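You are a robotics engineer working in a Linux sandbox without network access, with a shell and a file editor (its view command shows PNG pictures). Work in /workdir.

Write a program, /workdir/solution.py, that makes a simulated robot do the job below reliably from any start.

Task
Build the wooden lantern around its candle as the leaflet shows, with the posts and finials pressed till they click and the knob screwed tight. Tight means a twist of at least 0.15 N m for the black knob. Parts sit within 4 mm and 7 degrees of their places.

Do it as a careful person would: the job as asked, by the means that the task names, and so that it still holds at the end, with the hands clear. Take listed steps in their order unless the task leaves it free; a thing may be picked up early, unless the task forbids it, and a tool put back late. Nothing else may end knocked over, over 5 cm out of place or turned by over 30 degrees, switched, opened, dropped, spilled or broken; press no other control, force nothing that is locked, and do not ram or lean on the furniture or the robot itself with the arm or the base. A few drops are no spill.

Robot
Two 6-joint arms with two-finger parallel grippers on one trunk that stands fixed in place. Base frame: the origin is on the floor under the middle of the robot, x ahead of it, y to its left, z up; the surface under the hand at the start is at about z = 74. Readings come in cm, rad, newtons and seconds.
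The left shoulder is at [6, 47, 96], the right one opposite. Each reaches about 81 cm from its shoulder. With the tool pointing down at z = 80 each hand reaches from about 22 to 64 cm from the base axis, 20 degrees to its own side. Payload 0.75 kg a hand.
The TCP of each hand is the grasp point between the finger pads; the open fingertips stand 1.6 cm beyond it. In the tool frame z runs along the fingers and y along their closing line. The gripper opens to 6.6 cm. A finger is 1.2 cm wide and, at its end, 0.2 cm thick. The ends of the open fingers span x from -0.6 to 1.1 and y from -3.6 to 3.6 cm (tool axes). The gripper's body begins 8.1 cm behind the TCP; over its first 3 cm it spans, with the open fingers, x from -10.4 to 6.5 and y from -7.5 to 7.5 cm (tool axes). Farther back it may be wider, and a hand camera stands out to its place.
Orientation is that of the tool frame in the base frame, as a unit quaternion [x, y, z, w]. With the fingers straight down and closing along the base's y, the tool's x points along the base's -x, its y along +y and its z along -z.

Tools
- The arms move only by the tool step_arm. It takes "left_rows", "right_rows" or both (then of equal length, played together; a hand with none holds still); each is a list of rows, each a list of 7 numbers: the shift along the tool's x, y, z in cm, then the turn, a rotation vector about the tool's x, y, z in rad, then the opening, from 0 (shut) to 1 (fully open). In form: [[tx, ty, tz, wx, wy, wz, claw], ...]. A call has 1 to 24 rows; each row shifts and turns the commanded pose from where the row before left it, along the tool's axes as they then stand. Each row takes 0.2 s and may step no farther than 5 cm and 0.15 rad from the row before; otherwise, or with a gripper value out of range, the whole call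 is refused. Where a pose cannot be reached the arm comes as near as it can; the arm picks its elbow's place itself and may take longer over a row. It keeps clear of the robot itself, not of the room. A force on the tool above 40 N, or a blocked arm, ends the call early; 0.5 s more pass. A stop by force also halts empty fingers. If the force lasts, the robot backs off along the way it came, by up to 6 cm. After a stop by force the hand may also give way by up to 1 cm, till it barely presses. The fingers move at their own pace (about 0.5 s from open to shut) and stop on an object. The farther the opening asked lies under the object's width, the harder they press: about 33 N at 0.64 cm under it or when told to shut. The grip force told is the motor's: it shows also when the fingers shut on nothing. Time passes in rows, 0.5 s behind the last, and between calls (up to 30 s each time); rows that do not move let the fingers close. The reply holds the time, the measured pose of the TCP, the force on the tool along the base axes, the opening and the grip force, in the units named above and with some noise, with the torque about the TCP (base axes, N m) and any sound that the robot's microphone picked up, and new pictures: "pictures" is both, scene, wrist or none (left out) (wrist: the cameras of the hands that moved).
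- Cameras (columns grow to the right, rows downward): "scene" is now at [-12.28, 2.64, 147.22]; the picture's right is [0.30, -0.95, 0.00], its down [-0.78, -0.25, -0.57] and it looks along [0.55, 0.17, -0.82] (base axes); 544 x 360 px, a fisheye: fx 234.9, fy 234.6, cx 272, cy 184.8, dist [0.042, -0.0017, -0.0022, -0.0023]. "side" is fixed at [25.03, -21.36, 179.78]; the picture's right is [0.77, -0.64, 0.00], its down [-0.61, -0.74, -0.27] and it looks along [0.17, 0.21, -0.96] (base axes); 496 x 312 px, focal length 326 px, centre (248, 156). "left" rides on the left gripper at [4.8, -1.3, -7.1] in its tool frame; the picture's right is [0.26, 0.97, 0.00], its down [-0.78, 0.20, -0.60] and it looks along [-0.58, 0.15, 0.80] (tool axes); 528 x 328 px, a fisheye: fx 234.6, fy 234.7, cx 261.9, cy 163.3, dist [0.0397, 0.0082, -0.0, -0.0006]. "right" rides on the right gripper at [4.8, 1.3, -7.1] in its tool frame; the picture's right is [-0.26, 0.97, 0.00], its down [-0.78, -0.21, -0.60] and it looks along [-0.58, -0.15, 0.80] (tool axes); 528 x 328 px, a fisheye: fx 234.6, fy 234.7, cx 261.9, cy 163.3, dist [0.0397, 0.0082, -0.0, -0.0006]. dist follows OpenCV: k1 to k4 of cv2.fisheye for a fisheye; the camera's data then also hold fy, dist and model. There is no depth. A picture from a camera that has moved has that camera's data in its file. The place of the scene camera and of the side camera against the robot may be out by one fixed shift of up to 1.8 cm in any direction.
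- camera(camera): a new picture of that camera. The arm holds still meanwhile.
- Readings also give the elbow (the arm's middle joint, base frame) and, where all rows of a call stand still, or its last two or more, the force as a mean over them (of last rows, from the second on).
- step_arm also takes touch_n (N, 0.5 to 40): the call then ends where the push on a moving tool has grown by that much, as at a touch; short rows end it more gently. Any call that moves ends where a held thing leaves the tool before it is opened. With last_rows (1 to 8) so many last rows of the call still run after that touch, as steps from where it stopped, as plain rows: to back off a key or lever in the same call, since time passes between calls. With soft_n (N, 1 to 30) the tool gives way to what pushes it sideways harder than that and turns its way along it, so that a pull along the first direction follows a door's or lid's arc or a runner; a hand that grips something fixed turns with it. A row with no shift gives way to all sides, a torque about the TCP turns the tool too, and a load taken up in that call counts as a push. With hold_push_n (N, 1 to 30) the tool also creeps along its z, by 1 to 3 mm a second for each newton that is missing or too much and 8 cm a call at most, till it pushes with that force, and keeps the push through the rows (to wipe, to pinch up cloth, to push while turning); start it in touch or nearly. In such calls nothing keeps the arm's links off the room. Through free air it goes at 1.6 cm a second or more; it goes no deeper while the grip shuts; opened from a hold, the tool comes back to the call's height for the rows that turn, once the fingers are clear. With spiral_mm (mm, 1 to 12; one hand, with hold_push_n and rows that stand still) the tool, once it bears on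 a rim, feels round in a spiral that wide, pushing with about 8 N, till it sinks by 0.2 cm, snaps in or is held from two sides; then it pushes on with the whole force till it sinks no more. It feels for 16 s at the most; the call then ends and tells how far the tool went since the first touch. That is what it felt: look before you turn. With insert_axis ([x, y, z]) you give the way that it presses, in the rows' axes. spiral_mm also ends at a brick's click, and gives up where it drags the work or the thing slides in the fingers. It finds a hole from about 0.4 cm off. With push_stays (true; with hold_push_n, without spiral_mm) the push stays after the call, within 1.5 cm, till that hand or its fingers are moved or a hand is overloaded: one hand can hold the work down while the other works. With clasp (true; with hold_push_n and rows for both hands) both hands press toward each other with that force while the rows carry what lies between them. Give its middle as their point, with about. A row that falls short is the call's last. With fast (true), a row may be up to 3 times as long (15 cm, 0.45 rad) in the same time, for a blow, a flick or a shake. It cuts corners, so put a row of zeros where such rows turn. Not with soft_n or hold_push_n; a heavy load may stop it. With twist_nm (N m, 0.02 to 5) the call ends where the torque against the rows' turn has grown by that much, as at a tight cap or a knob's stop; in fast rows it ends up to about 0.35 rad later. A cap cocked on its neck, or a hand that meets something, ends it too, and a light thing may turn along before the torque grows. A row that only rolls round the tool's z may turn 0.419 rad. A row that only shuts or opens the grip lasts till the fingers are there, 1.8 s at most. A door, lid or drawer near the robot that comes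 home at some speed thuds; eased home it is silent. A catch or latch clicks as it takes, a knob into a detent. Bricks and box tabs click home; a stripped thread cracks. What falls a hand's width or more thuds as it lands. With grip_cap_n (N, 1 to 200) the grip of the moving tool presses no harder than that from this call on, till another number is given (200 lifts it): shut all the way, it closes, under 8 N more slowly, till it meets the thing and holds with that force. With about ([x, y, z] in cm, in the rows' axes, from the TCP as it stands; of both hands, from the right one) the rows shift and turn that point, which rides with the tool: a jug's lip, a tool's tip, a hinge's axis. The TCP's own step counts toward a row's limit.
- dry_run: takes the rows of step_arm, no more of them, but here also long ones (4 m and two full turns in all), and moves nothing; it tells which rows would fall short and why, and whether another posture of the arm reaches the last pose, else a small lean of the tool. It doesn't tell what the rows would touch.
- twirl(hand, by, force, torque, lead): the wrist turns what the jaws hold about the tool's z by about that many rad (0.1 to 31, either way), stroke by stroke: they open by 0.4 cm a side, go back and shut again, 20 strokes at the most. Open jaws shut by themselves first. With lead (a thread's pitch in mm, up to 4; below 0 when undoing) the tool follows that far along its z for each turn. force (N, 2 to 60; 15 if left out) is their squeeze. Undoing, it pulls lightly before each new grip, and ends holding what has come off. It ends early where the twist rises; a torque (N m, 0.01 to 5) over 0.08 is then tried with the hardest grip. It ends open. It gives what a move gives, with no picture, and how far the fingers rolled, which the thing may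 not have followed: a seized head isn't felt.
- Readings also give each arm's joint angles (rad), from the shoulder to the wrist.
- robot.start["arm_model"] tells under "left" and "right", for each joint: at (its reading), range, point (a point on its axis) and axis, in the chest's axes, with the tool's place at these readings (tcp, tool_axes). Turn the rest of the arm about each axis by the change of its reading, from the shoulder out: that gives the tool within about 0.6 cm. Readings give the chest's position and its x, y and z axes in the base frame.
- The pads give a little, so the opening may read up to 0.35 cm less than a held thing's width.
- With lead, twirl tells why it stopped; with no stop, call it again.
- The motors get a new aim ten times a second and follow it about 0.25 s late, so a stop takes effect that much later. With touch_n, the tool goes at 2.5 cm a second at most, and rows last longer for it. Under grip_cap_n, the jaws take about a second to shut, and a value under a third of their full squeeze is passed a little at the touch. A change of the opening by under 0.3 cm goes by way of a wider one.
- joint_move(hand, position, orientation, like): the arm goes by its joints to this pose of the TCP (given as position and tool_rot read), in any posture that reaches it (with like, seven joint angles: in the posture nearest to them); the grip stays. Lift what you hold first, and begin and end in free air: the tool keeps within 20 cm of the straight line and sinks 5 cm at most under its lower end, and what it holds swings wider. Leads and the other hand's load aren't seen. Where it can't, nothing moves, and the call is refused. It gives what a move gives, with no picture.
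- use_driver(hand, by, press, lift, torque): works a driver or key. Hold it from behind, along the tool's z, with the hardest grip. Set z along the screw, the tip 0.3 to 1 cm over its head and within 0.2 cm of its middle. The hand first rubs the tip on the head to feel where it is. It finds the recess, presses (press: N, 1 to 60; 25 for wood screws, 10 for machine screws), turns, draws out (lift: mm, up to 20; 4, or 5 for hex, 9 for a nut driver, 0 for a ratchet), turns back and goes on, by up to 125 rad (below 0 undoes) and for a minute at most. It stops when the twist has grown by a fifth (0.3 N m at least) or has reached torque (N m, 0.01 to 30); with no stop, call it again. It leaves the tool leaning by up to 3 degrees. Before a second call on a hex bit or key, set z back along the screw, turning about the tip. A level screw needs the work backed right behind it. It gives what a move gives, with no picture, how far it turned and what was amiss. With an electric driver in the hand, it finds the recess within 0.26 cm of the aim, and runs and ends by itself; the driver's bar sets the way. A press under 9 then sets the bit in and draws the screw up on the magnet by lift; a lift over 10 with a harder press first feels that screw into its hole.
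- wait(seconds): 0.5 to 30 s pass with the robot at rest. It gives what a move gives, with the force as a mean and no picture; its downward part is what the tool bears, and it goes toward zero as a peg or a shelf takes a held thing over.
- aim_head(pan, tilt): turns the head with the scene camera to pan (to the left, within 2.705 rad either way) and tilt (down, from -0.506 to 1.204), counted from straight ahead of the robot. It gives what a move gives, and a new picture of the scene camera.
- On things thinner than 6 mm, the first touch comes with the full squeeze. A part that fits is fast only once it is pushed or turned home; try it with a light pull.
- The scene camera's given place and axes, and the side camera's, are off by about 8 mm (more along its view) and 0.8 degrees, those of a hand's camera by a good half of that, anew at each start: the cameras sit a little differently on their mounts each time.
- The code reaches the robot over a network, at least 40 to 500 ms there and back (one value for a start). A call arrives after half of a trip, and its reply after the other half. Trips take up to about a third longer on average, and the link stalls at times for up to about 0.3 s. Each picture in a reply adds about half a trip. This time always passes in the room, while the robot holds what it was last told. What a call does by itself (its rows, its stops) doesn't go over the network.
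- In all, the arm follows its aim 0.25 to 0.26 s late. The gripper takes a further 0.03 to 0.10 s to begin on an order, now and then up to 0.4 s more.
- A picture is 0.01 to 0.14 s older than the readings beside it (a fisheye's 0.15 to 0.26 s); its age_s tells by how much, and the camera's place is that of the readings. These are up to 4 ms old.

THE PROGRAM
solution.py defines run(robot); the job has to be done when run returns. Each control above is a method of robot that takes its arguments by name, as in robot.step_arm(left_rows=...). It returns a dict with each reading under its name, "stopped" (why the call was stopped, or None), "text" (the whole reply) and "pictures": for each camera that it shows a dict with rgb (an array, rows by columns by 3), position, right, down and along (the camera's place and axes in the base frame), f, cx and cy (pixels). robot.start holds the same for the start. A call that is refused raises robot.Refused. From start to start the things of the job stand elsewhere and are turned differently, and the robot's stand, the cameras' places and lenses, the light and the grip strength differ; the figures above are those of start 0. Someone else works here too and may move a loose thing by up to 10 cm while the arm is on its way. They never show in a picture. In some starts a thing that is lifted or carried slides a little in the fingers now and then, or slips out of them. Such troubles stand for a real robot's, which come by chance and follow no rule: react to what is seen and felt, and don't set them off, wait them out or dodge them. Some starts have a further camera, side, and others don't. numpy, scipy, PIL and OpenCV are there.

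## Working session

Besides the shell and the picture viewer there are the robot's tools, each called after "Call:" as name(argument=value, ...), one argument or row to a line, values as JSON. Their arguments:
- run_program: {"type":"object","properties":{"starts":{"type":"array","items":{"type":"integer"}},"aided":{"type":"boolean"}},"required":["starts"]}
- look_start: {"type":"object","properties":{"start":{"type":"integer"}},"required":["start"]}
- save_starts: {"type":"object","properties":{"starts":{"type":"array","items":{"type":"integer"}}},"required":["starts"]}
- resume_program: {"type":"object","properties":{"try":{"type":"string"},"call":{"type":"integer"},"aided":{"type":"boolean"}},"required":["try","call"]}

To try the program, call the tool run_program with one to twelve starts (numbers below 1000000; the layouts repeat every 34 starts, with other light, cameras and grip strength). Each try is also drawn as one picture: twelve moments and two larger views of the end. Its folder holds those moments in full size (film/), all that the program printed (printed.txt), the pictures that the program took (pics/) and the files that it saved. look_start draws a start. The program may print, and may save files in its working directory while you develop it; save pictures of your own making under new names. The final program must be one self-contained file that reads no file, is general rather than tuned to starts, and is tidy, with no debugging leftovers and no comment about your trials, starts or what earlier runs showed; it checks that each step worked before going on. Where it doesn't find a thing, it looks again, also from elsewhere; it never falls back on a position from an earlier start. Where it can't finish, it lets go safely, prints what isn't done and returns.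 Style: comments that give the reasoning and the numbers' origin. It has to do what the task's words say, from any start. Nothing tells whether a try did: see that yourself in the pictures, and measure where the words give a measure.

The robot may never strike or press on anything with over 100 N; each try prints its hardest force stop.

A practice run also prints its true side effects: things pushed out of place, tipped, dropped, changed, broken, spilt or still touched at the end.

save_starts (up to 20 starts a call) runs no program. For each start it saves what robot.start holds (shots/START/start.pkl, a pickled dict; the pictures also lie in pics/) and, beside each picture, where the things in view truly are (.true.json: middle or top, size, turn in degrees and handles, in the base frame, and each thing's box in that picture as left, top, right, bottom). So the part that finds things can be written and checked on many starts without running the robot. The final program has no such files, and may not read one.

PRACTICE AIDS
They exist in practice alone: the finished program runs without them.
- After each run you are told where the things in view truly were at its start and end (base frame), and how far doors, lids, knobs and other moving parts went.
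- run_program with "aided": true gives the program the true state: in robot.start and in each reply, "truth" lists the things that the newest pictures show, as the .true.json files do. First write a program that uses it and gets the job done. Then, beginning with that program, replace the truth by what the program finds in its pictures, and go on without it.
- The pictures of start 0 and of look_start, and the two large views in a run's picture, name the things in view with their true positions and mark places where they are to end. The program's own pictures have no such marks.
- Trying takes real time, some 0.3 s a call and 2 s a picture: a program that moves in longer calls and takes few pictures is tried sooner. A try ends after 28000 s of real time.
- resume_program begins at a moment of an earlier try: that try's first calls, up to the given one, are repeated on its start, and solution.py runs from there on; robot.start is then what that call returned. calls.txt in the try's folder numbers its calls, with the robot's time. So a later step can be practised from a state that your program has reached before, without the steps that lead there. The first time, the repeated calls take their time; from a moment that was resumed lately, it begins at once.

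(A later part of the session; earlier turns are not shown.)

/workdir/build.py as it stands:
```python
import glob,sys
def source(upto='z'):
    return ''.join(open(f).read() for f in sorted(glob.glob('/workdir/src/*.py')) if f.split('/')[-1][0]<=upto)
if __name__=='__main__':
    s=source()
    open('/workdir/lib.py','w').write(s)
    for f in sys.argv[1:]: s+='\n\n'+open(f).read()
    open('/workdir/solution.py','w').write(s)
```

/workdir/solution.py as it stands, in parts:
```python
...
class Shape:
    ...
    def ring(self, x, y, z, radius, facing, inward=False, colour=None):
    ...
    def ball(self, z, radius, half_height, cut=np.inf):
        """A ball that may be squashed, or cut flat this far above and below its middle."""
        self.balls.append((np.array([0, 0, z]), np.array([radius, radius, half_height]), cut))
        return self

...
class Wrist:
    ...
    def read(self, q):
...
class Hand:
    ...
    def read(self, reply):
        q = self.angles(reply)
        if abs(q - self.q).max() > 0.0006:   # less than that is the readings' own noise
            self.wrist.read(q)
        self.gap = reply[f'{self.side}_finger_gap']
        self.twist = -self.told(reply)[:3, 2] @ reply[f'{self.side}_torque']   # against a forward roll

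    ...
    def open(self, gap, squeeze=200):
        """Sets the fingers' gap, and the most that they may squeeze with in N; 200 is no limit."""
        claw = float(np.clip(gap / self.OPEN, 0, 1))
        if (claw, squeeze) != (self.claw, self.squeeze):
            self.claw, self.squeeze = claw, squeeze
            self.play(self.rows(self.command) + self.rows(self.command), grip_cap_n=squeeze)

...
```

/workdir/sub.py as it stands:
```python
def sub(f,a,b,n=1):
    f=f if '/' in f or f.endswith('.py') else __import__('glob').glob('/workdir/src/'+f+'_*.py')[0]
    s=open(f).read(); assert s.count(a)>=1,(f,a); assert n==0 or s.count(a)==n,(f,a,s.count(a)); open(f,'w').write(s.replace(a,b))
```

```bash
cd /workdir; cat src/h_plan.py harness.py x.sh
```

```text
# ---------------------------------------------------------------- grips and seats

ORDER = ['dish', 'candle'] + ['post'] * 4 + ['panel'] * 4 + ['roof', *BLOCK_WIDTHS, 'bead', 'knob'] + ['finial'] * 4
ROOF_HEIGHT = BASE_TOP - TENON + POST_TOP

# For each kind: the height at which it is gripped, how far the fingertips reach beyond that, its
# width there, and how many turns about its axis leave it the same (24 stands for round).
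# The base is lifted by its centre peg and the roof by its square one.
GRIPS = {'base': (2.45, 0.35, 0.66, 1), 'dish': (0.9, 0.65, 5.8, 24), 'candle': (5.9, 0.9, 4.4, 24),
         'post': (7.9, 1.2, 2.0, 4), 'panel': (12.1, 0.7, 0.5, 2), 'roof': (3.6, 1.1, 1.15, 4),
         'bead': (0.9, 0.6, 2.4, 24), 'knob': (1.45, 1.0, 2.9, 24), 'finial': (0.8, 0.55, 1.66, 24),
         **{name: (0.7, 0.5, wide, 4) for name, wide in BLOCK_WIDTHS.items()}}


def back_off(kind):
    """How far the fingers come and go along themselves, to be well clear of a part."""
    return max(SHAPES[kind].height - GRIPS[kind][0] + GRIPS[kind][1] + 0.7, 3.3)


def opening(kind, cramped=False):
    """The gap with which the fingers go round a part and let go of it."""
    return min(GRIPS[kind][2] + (0.55 if cramped else 1.4), Hand.OPEN)


@functools.cache
def bulk_round(kind, cramped=False):
    return bulk(opening(kind, cramped))


def turns(count):
    return np.array([pose(R=about_z(2 * np.pi * k / count)) for k in range(count)])


@functools.cache
def footprint(kind):
    """Points all over the ground that a part covers, high enough to meet a tray's rim but not its floor."""
    ground = np.unique(skin(SHAPES[kind], 1.4)[:, :2].round(1), axis=0)
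    return np.c_[ground, np.full(len(ground), TRAY_FLOOR + 0.1), np.zeros(len(ground))]


class Grip:
    """One way to hold a kind of part: hold is the fingers' pose in its frame."""

    def __init__(self, kind, tilt, heading=0.0):
        height, beyond = GRIPS[kind][:2]
        R = tool_axes(heading, tilt)
        # Tilting must not bring the lower corner of a fingertip, which is 0.96 wide, any lower.
        place = (height + max(beyond * (np.cos(tilt) - 1) + 0.48 * abs(np.sin(tilt)), 0)) * UP
        # Fingers tilted this far would meet a post: they let a panel slide down the last of its way.
        # Holding it nearer to its side then gains reach, which is all that such a tilt is for.
        self.short = 3.0 if kind == 'panel' and abs(tilt) > 0.75 else 0.0
        place[0] = -2.0 * np.sign(tilt) * bool(self.short)
        middle = TIP * [kind != 'knob', 0, 1] - beyond * UP   # the knob is turned about the tool's own axis
        self.tilt, self.hold = tilt, pose(place - R @ middle, R)
        # Tilted back, the camera is right over the part and sees nothing of a tall one's lower end.
        self.cost = 1.5 * tilt ** 2 + max(-tilt, 0) * height / 8 + self.short / 2


@functools.cache
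def grips_for(kind):
    """The grips in which the hand clears the part and the table under it."""
    room = Room([(SHAPES[kind], pose(TABLE * UP))])
    headings = np.arange(24) * np.pi / 12 if kind == 'base' else [0.0]   # the base's peg is round
    grips = [Grip(kind, tilt, heading) for tilt in np.arange(-13, 14) / 10 for heading in headings]
    return [grip for grip in grips if room.gap(shifted(grip.hold, TABLE * UP), bulk_round(kind), upward=4) > 0.2]


class Seat:
    """Where a part belongs: a pose on an owner (None: on the table), and the heights at which it can catch on the way in."""

    def __init__(self, kind, owner, T, gates=(0.0,), clicks=False):
        self.kind, self.owner, self.T, self.gates, self.clicks = kind, owner, T, gates, clicks
        self.screwed = kind == 'knob' and owner is not None

    def pose(self):
        return self.T if self.owner is None else self.owner.pose() @ self.T

    def over(self, part, height):
        """The pose at this height over the seat that is nearest to the part's."""
        yaw = yaw_of(inverse(self.pose()) @ part.pose())
        count = GRIPS[self.kind][3]
        return self.pose() @ upright(height * UP, yaw - (count <= 4) * wrap(yaw, 2 * np.pi / count))

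    def height(self, part):
        return carry(inverse(self.pose()), part.pose()[:3, 3])[2]

    def miss(self, part):
        """How the part's lower end is off sideways and in its turn."""
        return step_to(part.pose(), self.over(part, 0)) * [1, 1, 0, 0, 0, 1]

    def aside(self, part, aim=0):
        """How far the part's lower end is off its aim; a wide one's ends also count its turn."""
        return norm((self.miss(part) - aim) * [1, 1, 0, 0, 0, {'panel': 4.3, 'roof': 7.0}.get(self.kind, 0.8)])

    def has(self, part):
        """Whether the part is in the seat, or on its way in. A knob that only rests on its screw may have caught."""
        top = self.gates[0] + (0.15 if self.screwed else -0.2)
        return self.owner is not None and self.aside(part) < 0.3 and -0.5 < self.height(part) < top


def seats_for(kind, base, roof=None):
    """The leaflet's places for one kind of part. The roof may be yet to come."""
    roof = roof or Seat('roof', base, pose(ROOF_HEIGHT * UP))
    if kind == 'post':
        return [Seat(kind, base, pose((x, y, BASE_TOP - TENON)), [TENON], clicks=True) for x, y in CORNERS]
    if kind == 'panel':
        return [Seat(kind, base, pose(R=about_z(yaw)) @ pose((0, 5.0, BASE_TOP)), [POST_TOP - TENON]) for yaw in QUARTERS]
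    if kind == 'finial':
        return [Seat(kind, roof, pose((x, y, ROOF_TOP)), [0.7], clicks=True) for x, y in ROOF_PINS]
    owner, height, tops = {
        'dish': (base, BASE_TOP, [BASE_TOP + 0.7]), 'candle': (base, BASE_TOP + 0.75, [BASE_TOP + 1.5]),
        'roof': (base, ROOF_HEIGHT, [BASE_TOP - TENON + 15.0]),
        'bead': (roof, ROOF_TOP + 3 * BLOCK_HEIGHT, [SCREW_TOP]), 'knob': (roof, ROOF_TOP + 3 * BLOCK_HEIGHT + 1.8, [SCREW_TOP]),
        **{name: (roof, ROOF_TOP + k * BLOCK_HEIGHT, [SCREW_TOP, 4.8]) for k, name in enumerate(BLOCK_WIDTHS)}}[kind]
    return [Seat(kind, owner, pose(height * UP), [top - height for top in tops])]


# ---------------------------------------------------------------- planning

class Plan:
    """One hand takes a part, which is turned by spin and may be leant first, and puts it in a seat."""

    def __init__(self, hand, part, grip, lean, spin, seat, goal, openings):
        self.hand, self.part, self.grip, self.lean, self.seat, self.openings = hand, part, grip, lean, seat, openings
        self.hold, self.goal = spin @ grip.hold, goal @ inverse(spin)

    def grasp(self):
        return self.part.pose() @ self.lean @ self.hold


class Stop:
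    """A place on a part's way, and what each hand and grip costs there.

    At first only reach is counted. Room for the hand is slow to check, and is left till a grip is wanted.
    """

    def __init__(self, seat, hands, room, leans=(0.0,)):
        self.seat, self.room, grips = seat, room, grips_for(seat.kind)
        self.variants = [(pose(R=turn([lean, 0, 0])), spin) for lean in leans for spin in turns(GRIPS[seat.kind][3])]
        self.poses = np.array([seat.pose() @ lean @ spin for lean, spin in self.variants])
        fingers = self.poses @ np.array([grip.hold for grip in grips])[:, None]
        raised = pose((seat.gates[0] + 1.2) * UP) @ fingers
        if seat.gates[0] > 5:
            fingers[..., 2, 3] += [[grip.short] for grip in grips]
        back = fingers @ pose(-back_off(seat.kind) * UP)
        self.ends, self.chosen = (fingers, back), {}
        postures = np.concatenate([hand.posture(np.array([fingers, raised, back])) for hand in hands], 1)
        strains = strain(postures)
        self.options = strains[0] + strains[1:].mean(0) + np.repeat(15 * np.abs(leans), GRIPS[seat.kind][3])
        if seat.screwed:   # strokes need a tool that is upright or nearly, and the first should be a long one
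            self.options += np.tile([[40 * grip.tilt if 0 <= grip.tilt < 0.11 else np.inf] for grip in grips], (len(hands), 1))
            self.options += ramp(postures[0, ..., 5], -2.4, 2.6)
        self.costs = self.options.min(1)

    def within(self, room):
        """The same stop among other things."""
        stop = copy.copy(self)
        stop.room, stop.chosen, stop.costs = room, {}, self.options.min(1)
        return stop

    def settle(self, grip):
        """Adds the want of room to this grip's cost, and chooses the part's turn. Tells whether that was new."""
        if grip in self.chosen:
            return False
        kind, best = self.seat.kind, (np.inf, None)
        fingers, back = (poses[grip % len(poses)] for poses in self.ends)
        for k in np.argsort(self.options[grip]):
            if self.options[grip, k] >= best[0]:
                break
            way = np.linspace(fingers[k], back[k], int(back_off(kind) / 3) + 1)
            for cramped in (False, True):
                gap = min(self.room.gap(T, bulk_round(kind, cramped), upward=4) for T in way)
                cost = self.options[grip, k] + 3 * ramp(-gap, -1.5, -0.1) ** 2 + 2 * cramped + 20 * max(0.1 - gap, 0)
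                if gap > -0.1 and cost < best[0]:
                    best = cost, (k, cramped)
                if not -0.6 < gap < 0.1:
                    break
        self.costs[grip], self.chosen[grip] = best
        return True


class Planner:
    """Chooses hands, grips and places for the things of a bench. Costs are in the units of strain."""
    PAUSE = 3.0   # what setting a part down on the way costs

    def __init__(self, bench):
        self.bench, self.hands = bench, list(bench.hands.values())

    def plan(self, part, seat, later=None, taken=None, via=None):
        """The first move of the easiest way to the seat; the part may be set down twice, to change hands or grips.

        Looking ahead, later is what will stand about when its turn comes, and till then the part
        must keep off what is taken. The plan is None if the part can stay where it is.
        """
        kind, room = part.kind, Room(self.bench.placed([part]))
        later = room if later is None else Room(later)
        # A panel can lean in its rack's slot, which brings the farthest one within reach.
        leans = [0, -0.1, 0.1, -0.17, 0.17] if kind == 'panel' and part.parent else [0]
        now, prices = [Stop(Seat(kind, None, part.pose(), [1.3]), self.hands, room, leans)], [0.0]
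        end = Stop(seat, self.hands, later)
        for wider in (False, True):
            for price, T in () if not wider or part.parent else self.spots(part, room) if via is None else via:
                now.append(Stop(Seat(kind, None, T), self.hands, room))
                prices.append(self.PAUSE + price)
            last = now if later is room else [stop.within(later) for stop in now]
            free = [taken is None or self.clear_of(kind, stop.seat.pose(), taken) for stop in now]
            # Looking ahead, a part that has no way on from anywhere is at least put out of the way.
            cost, legs = self.cheapest(now, last, end, np.array(prices), np.where(free, 0, np.inf), np.inf if later is room else 30)
            if cost < self.PAUSE + 1:
                break
        if not np.isfinite(cost):
            raise Trouble(f'no hand can bring the {kind} to its place')
        if not legs or legs[0][2] is end and later is not room:
            return None
        start, grip, stop = legs[0]
        hand, number = divmod(grip, len(grips_for(kind)))
        (first, tight), (second, tighter) = start.chosen[grip], stop.chosen[grip]
        return Plan(self.hands[hand], part, grips_for(kind)[number], *start.variants[first], stop.seat, stop.poses[second],
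                    (opening(kind, tight), opening(kind, tighter)))

    def cheapest(self, now, last, end, prices, stays, limit):
        """The cost and the legs of the cheapest way from the first stop to the end. A leg is a stop, a grip and a stop."""
        grips = np.tile([grip.cost for grip in grips_for(end.seat.kind)], len(self.hands))
        while True:
            here, there = (np.array([stop.costs for stop in stops]) for stops in (now, last))
            onward = there + grips + end.costs
            lying, ways, best = np.where(np.arange(len(now)), np.inf, 0), [[]] * len(now), (np.inf, [])
            for _ in range(3):
                totals = lying + stays + np.minimum(onward.min(1), limit)
                k = totals.argmin()
                if totals[k] < best[0]:
                    best = totals[k], ways[k] + [(last[k], onward[k].argmin(), end)] * bool(onward[k].min() < limit)
                held = lying[:, None] + here + grips
                sources, put = held.argmin(0), held.min(0) + here + prices[:, None]
                ways = [ways[sources[grip]] + [(now[sources[grip]], grip, stop)] for stop, grip in zip(now, put.argmin(1))]
                lying = put.min(1)
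            if not any([stop.settle(grip) for start, grip, goal in best[1] for stop in (start, goal)]):
                return best

    def spots(self, part, room):
        """Free poses for a part on the table or in a tray, each with a price for being cramped or far."""
        finder, ground, options = self.bench.finder, footprint(part.kind), []
        right, left = sorted(tray.pose()[1, 3] for tray in self.bench.world.of('tray'))
        for place in np.mgrid[22:64:1.5, right - 30:left + 20:1.5, TABLE:TABLE + 1].reshape(3, -1).T:
            place[2] = finder.floor_at(place)
            for yaw in (0, np.pi / 6, np.pi / 3)[:1 if GRIPS[part.kind][3] > 4 else 3]:
                T = upright(place, yaw)
                gap = room.gap(T, ground, upward=100) if finder.on_table(carry(T, ground[:, :3]), 2).all() else 0
                if gap > 1.0:
                    options.append((norm(place - part.pose()[:3, 3]) / 25 + max(4.5 - gap, 0) ** 2 / 4, yaw, T))
        kept = {}
        for price, yaw, T in sorted(options, key=lambda option: -option[0]):   # the best of each 4.5 cm square
            kept[(yaw, *T[:2, 3] // 4.5)] = price, T
        return list(kept.values())

    @staticmethod
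    def slide(start, site):
        """The base's poses as it slides to the site; it turns only once it is clear of where it stood."""
        step = step_to(site, start)
        return [nudged(start, step * np.repeat([share, ramp(share, 0.3, 1)], 3)) for share in np.linspace(0, 1, 14)]

    def effort(self, sites):
        """What it costs to build at each of the sites, by reach alone."""
        total = np.zeros(len(sites))
        # A part that its own side's hand cannot put in has to change hands. A panel cannot, as it does not stand.
        for kind, own, change in (('post', 0, 15), ('panel', 0, 100), ('roof', 1, 12), ('large block', 1, 5), ('knob', 0, 4), ('finial', 1, 3)):
            grips = [grip for grip in grips_for(kind) if (0 <= grip.tilt < 0.11 if kind == 'knob' else round(10 * grip.tilt) % 2 == 0 <= grip.tilt)]
            spins = turns(min(GRIPS[kind][3], 8))
            holds = np.array([spin @ grip.hold for grip in grips for spin in spins])
            costs = np.repeat([grip.cost + 40 * grip.tilt * (kind == 'knob') for grip in grips], len(spins))
            for seat in seats_for(kind, Seat('base', None, pose())):
                poses = sites[:, None] @ (shifted(seat.pose(), max(seat.gates[0] + 1.7, 3.5) * UP) @ holds)
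                by_hand = [(1.5 * strain(hand.posture(poses)) + costs).min(1) for hand in self.hands]
                total += np.minimum(by_hand[own], by_hand[1 - own] + change).clip(max=200) * (3 if 'block' in kind else 1)
        return total

    def site(self, base):
        """Where to build: the base starts too far out for an upright tool, which the knob needs."""
        finder, loose, start = self.bench.finder, self.bench.world.of(*LOOSE), base.pose()
        room, ground = Room(self.bench.placed([base] + loose)), footprint('base')
        least = min(0.8, room.gap(start, ground, upward=100) - 0.1)
        places = [place for place in np.mgrid[26:50:1.0, -20:20:1.0, TABLE:TABLE + 1].reshape(3, -1).T
                  if finder.on_table(place, 7.5) and not finder.on_table(place, 20)
                  and room.gap(pose(place), np.array([[0, 0, TRAY_FLOOR + 0.1, 0]]), upward=100) > 4.9]
        sites = [upright(place, yaw_of(start) + yaw) for place in places for yaw in np.arange(-5, 5) * np.pi / 20]
        # No press on a post may tip the base over the table's edge.
        sites = np.array([T for T in sites if finder.on_table(carry(T, [(x, y, 0) for x, y in CORNERS]), 2.5).all()
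                          and room.gap(T, ground[abs(ground[:, :2]).max(1) > 7], upward=100) > 0.8] + [start])
        costs, best = self.effort(sites) + self.PAUSE * (np.arange(len(sites)) < len(sites) - 1), (np.inf, None)
        for k in np.argsort(costs):
            if costs[k] >= best[0]:
                break
            way = self.slide(start, sites[k])
            swept = Room([(base.shape, T) for T in way[::2] + way[-1:]])
            cost = costs[k] + max(3 - room.gap(sites[k], ground, upward=100), 0) ** 2
            cost += sum(self.PAUSE + 5 * (part.kind == 'roof') for part in loose if not self.clear_of(part.kind, part.pose(), swept))
            if cost < best[0] and all(room.gap(T, ground, upward=100) > least for T in way):
                best = cost, sites[k]
        if best[1] is None:
            raise Trouble('there is no room to build')
        return best[1]

    @staticmethod
    def clear_of(kind, T, room):
        return room.gap(upright([*T[:2, 3], TABLE], yaw_of(T)), footprint(kind), upward=100) > 1.0
# ================= development harness (not part of the final program)
import pickle, time, traceback, os, sys
np.set_printoptions(precision=2, suppress=True, linewidth=200, legacy='1.25')
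OPT = {}
exec(open('/workdir/opt.py').read())
class Proxy:
    def __init__(s, robot, n=0):
        s.r, s.start, s.n, s.f, s.t = robot, robot.start, n, open('log.pkl', 'wb'), 0
        s.Refused = robot.Refused; s.keep('start', {}, robot.start)
    def keep(s, name, k, r):
        if name != 'camera' and time.time() - OPT.get('t0', time.time()) > 60 * (OPT.get('minutes', 999) + 6): raise SystemExit('time')
        r = dict(r); r['pictures'] = {c: {a: b for a, b in p.items() if a != 'rgb'} for c, p in r.get('pictures', {}).items()}
        ex = {h: (H.command.copy(), H.way.copy(), H.learnt.copy(), H.held and H.held.kind) for h, H in B[0].bench.hands.items()} if B else None
        pickle.dump((name, k, r, ex), s.f); s.f.flush()
    def __getattr__(s, name):
        def call(**k):
            r = getattr(s.r, name)(**k); s.n += 1; s.keep(name, k, r); s.t = r.get('time', s.t)
            ex = [l for l in r['text'].split('\n') if l and not l.startswith(('time', 'left_', 'right_', 'chest', 'head pan')) and 'joints allow' not in l]
            if ex and name != 'camera': log('   !', name, ex)
            return r
        return call
B, PX, LOGF, NPIC = [], [], [], [0]
def log(*a):
    print(f'[{PX[0].n} {PX[0].t:.0f}s]', *a, file=LOGF[0], flush=True)
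class Pk(pickle.Pickler):
    def persistent_id(s, o):
        if isinstance(o, Proxy): return ('robot', 0)
        if isinstance(o, type) and globals().get(o.__name__) is o and o.__module__ == Builder.__module__: return ('class', o.__name__)
        if isinstance(o, Shape):
            for k, v in SHAPES.items():
                if v is o: return ('shape', k)
class Un(pickle.Unpickler):
    def persistent_load(s, p): return PX[0] if p[0] == 'robot' else globals()[p[1]] if p[0] == 'class' else SHAPES[p[1]]
def hook(cls, name, before=None, after=None):
    if not hasattr(cls, name): return
    old = getattr(cls, name)
    def new(*a, **k):
        if before: before(*a, **k)
        r = old(*a, **k)
        if after: after(r, *a, **k)
        return r
    setattr(cls, name, new)
def checkpoint(b, name, *a):
    log('=====', name, 'cpu %.0f' % time.process_time(), 'min %.0f' % ((time.time() - OPT.get('t0', 0)) / 60))
    if name != 'end' and time.time() - OPT.get('t0', time.time()) > 60 * OPT.get('minutes', 999): raise SystemExit('time')
    if OPT.get('head') and len(b.todo) in OPT['head'] and b.todo[0] != 'survey': b.bench.look_with_head(); log('head')
    with open(f'cp{PX[0].n}.pkl', 'wb') as f: Pk(f).dump(b)
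def ints(v): return ','.join('%d' % round(x) for x in v)
def miss(part):
    m = step_to(part.pose(), OPT['seat'].over(part, 0))
    return 'miss %s/%s' % (ints(m[:3] * 100), ints(m[3:] * 1000)) if norm(m[:2]) < 3 else ''
def looked(p, bench, hand, *a, **k):
    S = p.sights; NPIC[0] += 1; dots = []
    for s in S.values():
        if s.count and hasattr(s, 'spots'):
            g = s.hit & (abs(((s.found - s.spots) * s.across).sum(1)) < 1.1) if hasattr(s, 'found') and len(s.found) == len(s.spots) else np.zeros(s.count, bool)
            dots.append(np.c_[s.spots, g].astype(np.float32))
    pickle.dump((PX[0].n, hand.side, np.vstack(dots) if dots else np.zeros((0, 3)), np.packbits(p.free)), DOTS); DOTS.flush()
    held = [h.held for h in bench.hands.values() if h.held]; f = OPT.get('focus')
    t = lambda x: '%s %.2f/%d' % (x.kind[:4], S[x].share, S[x].worth.sum())
    s = ''
    if held and OPT.get('seat'):
        s = miss(held[0])
        s += ' in %s' % ints((bench.world.x[held[0].unknowns] * [100, 100, 100, 1000, 1000, 1000])[[0, 2, 4]])
    elif f in S and OPT.get('plan') and hand is OPT['plan'].hand and f.parent is OPT['par']:
        s = 'off %s' % (inverse(OPT['plan'].grasp()) @ hand.pose())[:3, 3]
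    log('look', hand.side[0], '%.2f' % agreement(S.values()), t(f) if f in S else '', s, *['LOW ' + t(x) for x in S if x is not f and x.kind not in ('tray','sticks','rack') and S[x].worth.sum() > 15 and S[x].share < .25 and hasattr(S[x], 'found')])
def transferring(b, plan):
    seat = plan.seat
    OPT.update(focus=plan.part, seat=seat, plan=plan, par=plan.part.parent); T = plan.goal @ plan.hold
    log('plan', plan.part.kind, plan.hand.side, 'cost %.1f' % OPT['cost'], 'tilt %.1f' % plan.grip.tilt, 'open %.1f' % plan.openings[0], 'lean %.2f' % plan.lean[1, 2], plan.part.pose()[:3, 3], '->', plan.goal[:3, 3], 'q', plan.hand.posture(plan.grasp())[1:], plan.hand.posture(T)[1:])
hook(Builder, "step", lambda b, *a: checkpoint(b, *a)); hook(Bench, 'look', None, looked); hook(Fitter, 'watch', transferring)
hook(Fitter, 'confirm', None, lambda r, f, h, p: log('left', p.kind, miss(p)))
_T = Trouble.__init__
def _ti(s, *a): _T(s, *a); s.at = PX[0].n
_A = Builder.attempt
def _att(b, action, *a):
    def act(*a):
        try: action(*a)
        except Trouble as t:
            log(' X ', action.__name__, repr(t), '<', ' '.join(f.name for f in traceback.extract_tb(t.__traceback__)[1:] if f.name not in ('new', 'act'))); raise
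    return _A(b, act, *a)
Builder.attempt = _att
hook(Hand, 'sink', None, lambda r, h, d, *a, **k: log('sink %.2f up %.2f' % (d, r), miss(h.held) if h.held else ''))
hook(Hand, 'hover', None, lambda r, h, T, n: log('hover', n, miss(h.held), 'aim', ints((T @ h.held.local() - OPT['seat'].pose())[:2, 3] * 100)) if h.held else 0)
hook(World, 'trace', None, lambda r, w, p, t, s: log('trace', t.kind, '%.2f' % r[0], ints((np.array(r[1]) - w.x[t.unknowns]) * [100, 100, 100, 1000, 1000, 1000])))
hook(Hand, 'press', None, lambda r, h, f, *a, **k: log('press', f, 'z %.2f' % h.pose()[2, 3], 'gap', h.gap))
hook(Hand, 'open', None, lambda r, h, g, squeeze=200: g == 0 and log('shut', h.gap, squeeze))
hook(Hand, 'roll', None, lambda r, h, a, free=True: log('roll %.2f twist %.2f lag %.0f' % (a, h.twist, 1000 * (h.command[5] - h.q[5])), 'base yaw %.3f' % yaw_of(B[0].bench.base.pose())))
hook(Fitter, 'centre', None, lambda r, f, p, hold, n: log('centred', n, 'height %.2f' % p.seat.height(p.part), 'off', (shifted(hold, p.part.pose()[:3, 3]) - p.hand.pose())[:3, 3]))
hook(Finder, 'find', None, lambda r, f, kinds, *a, **k: log('found', len(r), 'of', len(kinds), [(t.kind[:3], *t.pose()[:2, 3].round(1)) for t in r]))
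hook(Planner, 'cheapest', None, lambda r, *a: OPT.update(cost=r[0]))
def run(robot):
    global DOTS
    LOGF.append(open('log.txt', 'w')); DOTS = open('dots.pkl', 'wb'); cp = OPT.get('resume')
    PX.append(Proxy(robot, int(cp.split('cp')[-1][:-4]) if cp else 0))
    B.append(Un(open(cp, 'rb')).load() if cp else Builder(PX[0])); b = B[0]
    if 'steps' in OPT: b.todo = b.todo[:OPT['steps']]
    if 'patch' in OPT: OPT['patch'](b)
    OPT['t0'] = time.time(); OPT['skipped'] = []
    try:
        b.build()
        while OPT.get('skip') and len(b.todo) > 1 and b.todo[0] not in ('survey', 'base'):
            OPT['skipped'].append(b.todo.pop(0)); b.build()
    except BaseException as e:
        log(traceback.format_exc()); print('FAILED', b.todo[:1], repr(e))
    checkpoint(b, "end"); print('calls', PX[0].n, 'pics', NPIC[0], 'cpu %.0f' % time.process_time(), 'left', len(b.todo), 'skipped', OPT['skipped'])
cd /workdir; date +%T; d=$(ls -d runs/* | tail -1); echo $d; grep "${1:- X \|Error\|Trouble\| plan }" $d/log.txt | sed 's/  */ /g; s/\[ /\[/g; s/^\[\([0-9]*\) [0-9]*s\]/\1/; s/\b0\././g'
```

```bash
cd /workdir; export OMP_NUM_THREADS=1 OPENBLAS_NUM_THREADS=1; cp -r src /tmp/src_ctx10; python - <<'E'
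from sub import sub
sub('b',"ball(0.9, 1.2, 1.2, cut=0.9)","ball(0.9, 1.22, 1.22, cut=0.9)")
sub('b',"bead.ring(0, 0, 0, 0.8, -1).ring(0, 0, 1.8, 0.8, 1).ring(0, 0, 1.8, 0.42, 1, inward=True)","bead.ring(0, 0, 0, 0.82, -1).ring(0, 0, 1.8, 0.82, 1).ring(0, 0, 1.8, 0.43, 1, inward=True)")
E
echo "OPT.update(head=(14,6), minutes=95, skip=True)" > opt.py; python build.py harness.py; python -c "import ast;ast.parse(open('solution.py').read())"
```

```text
(no output)
```

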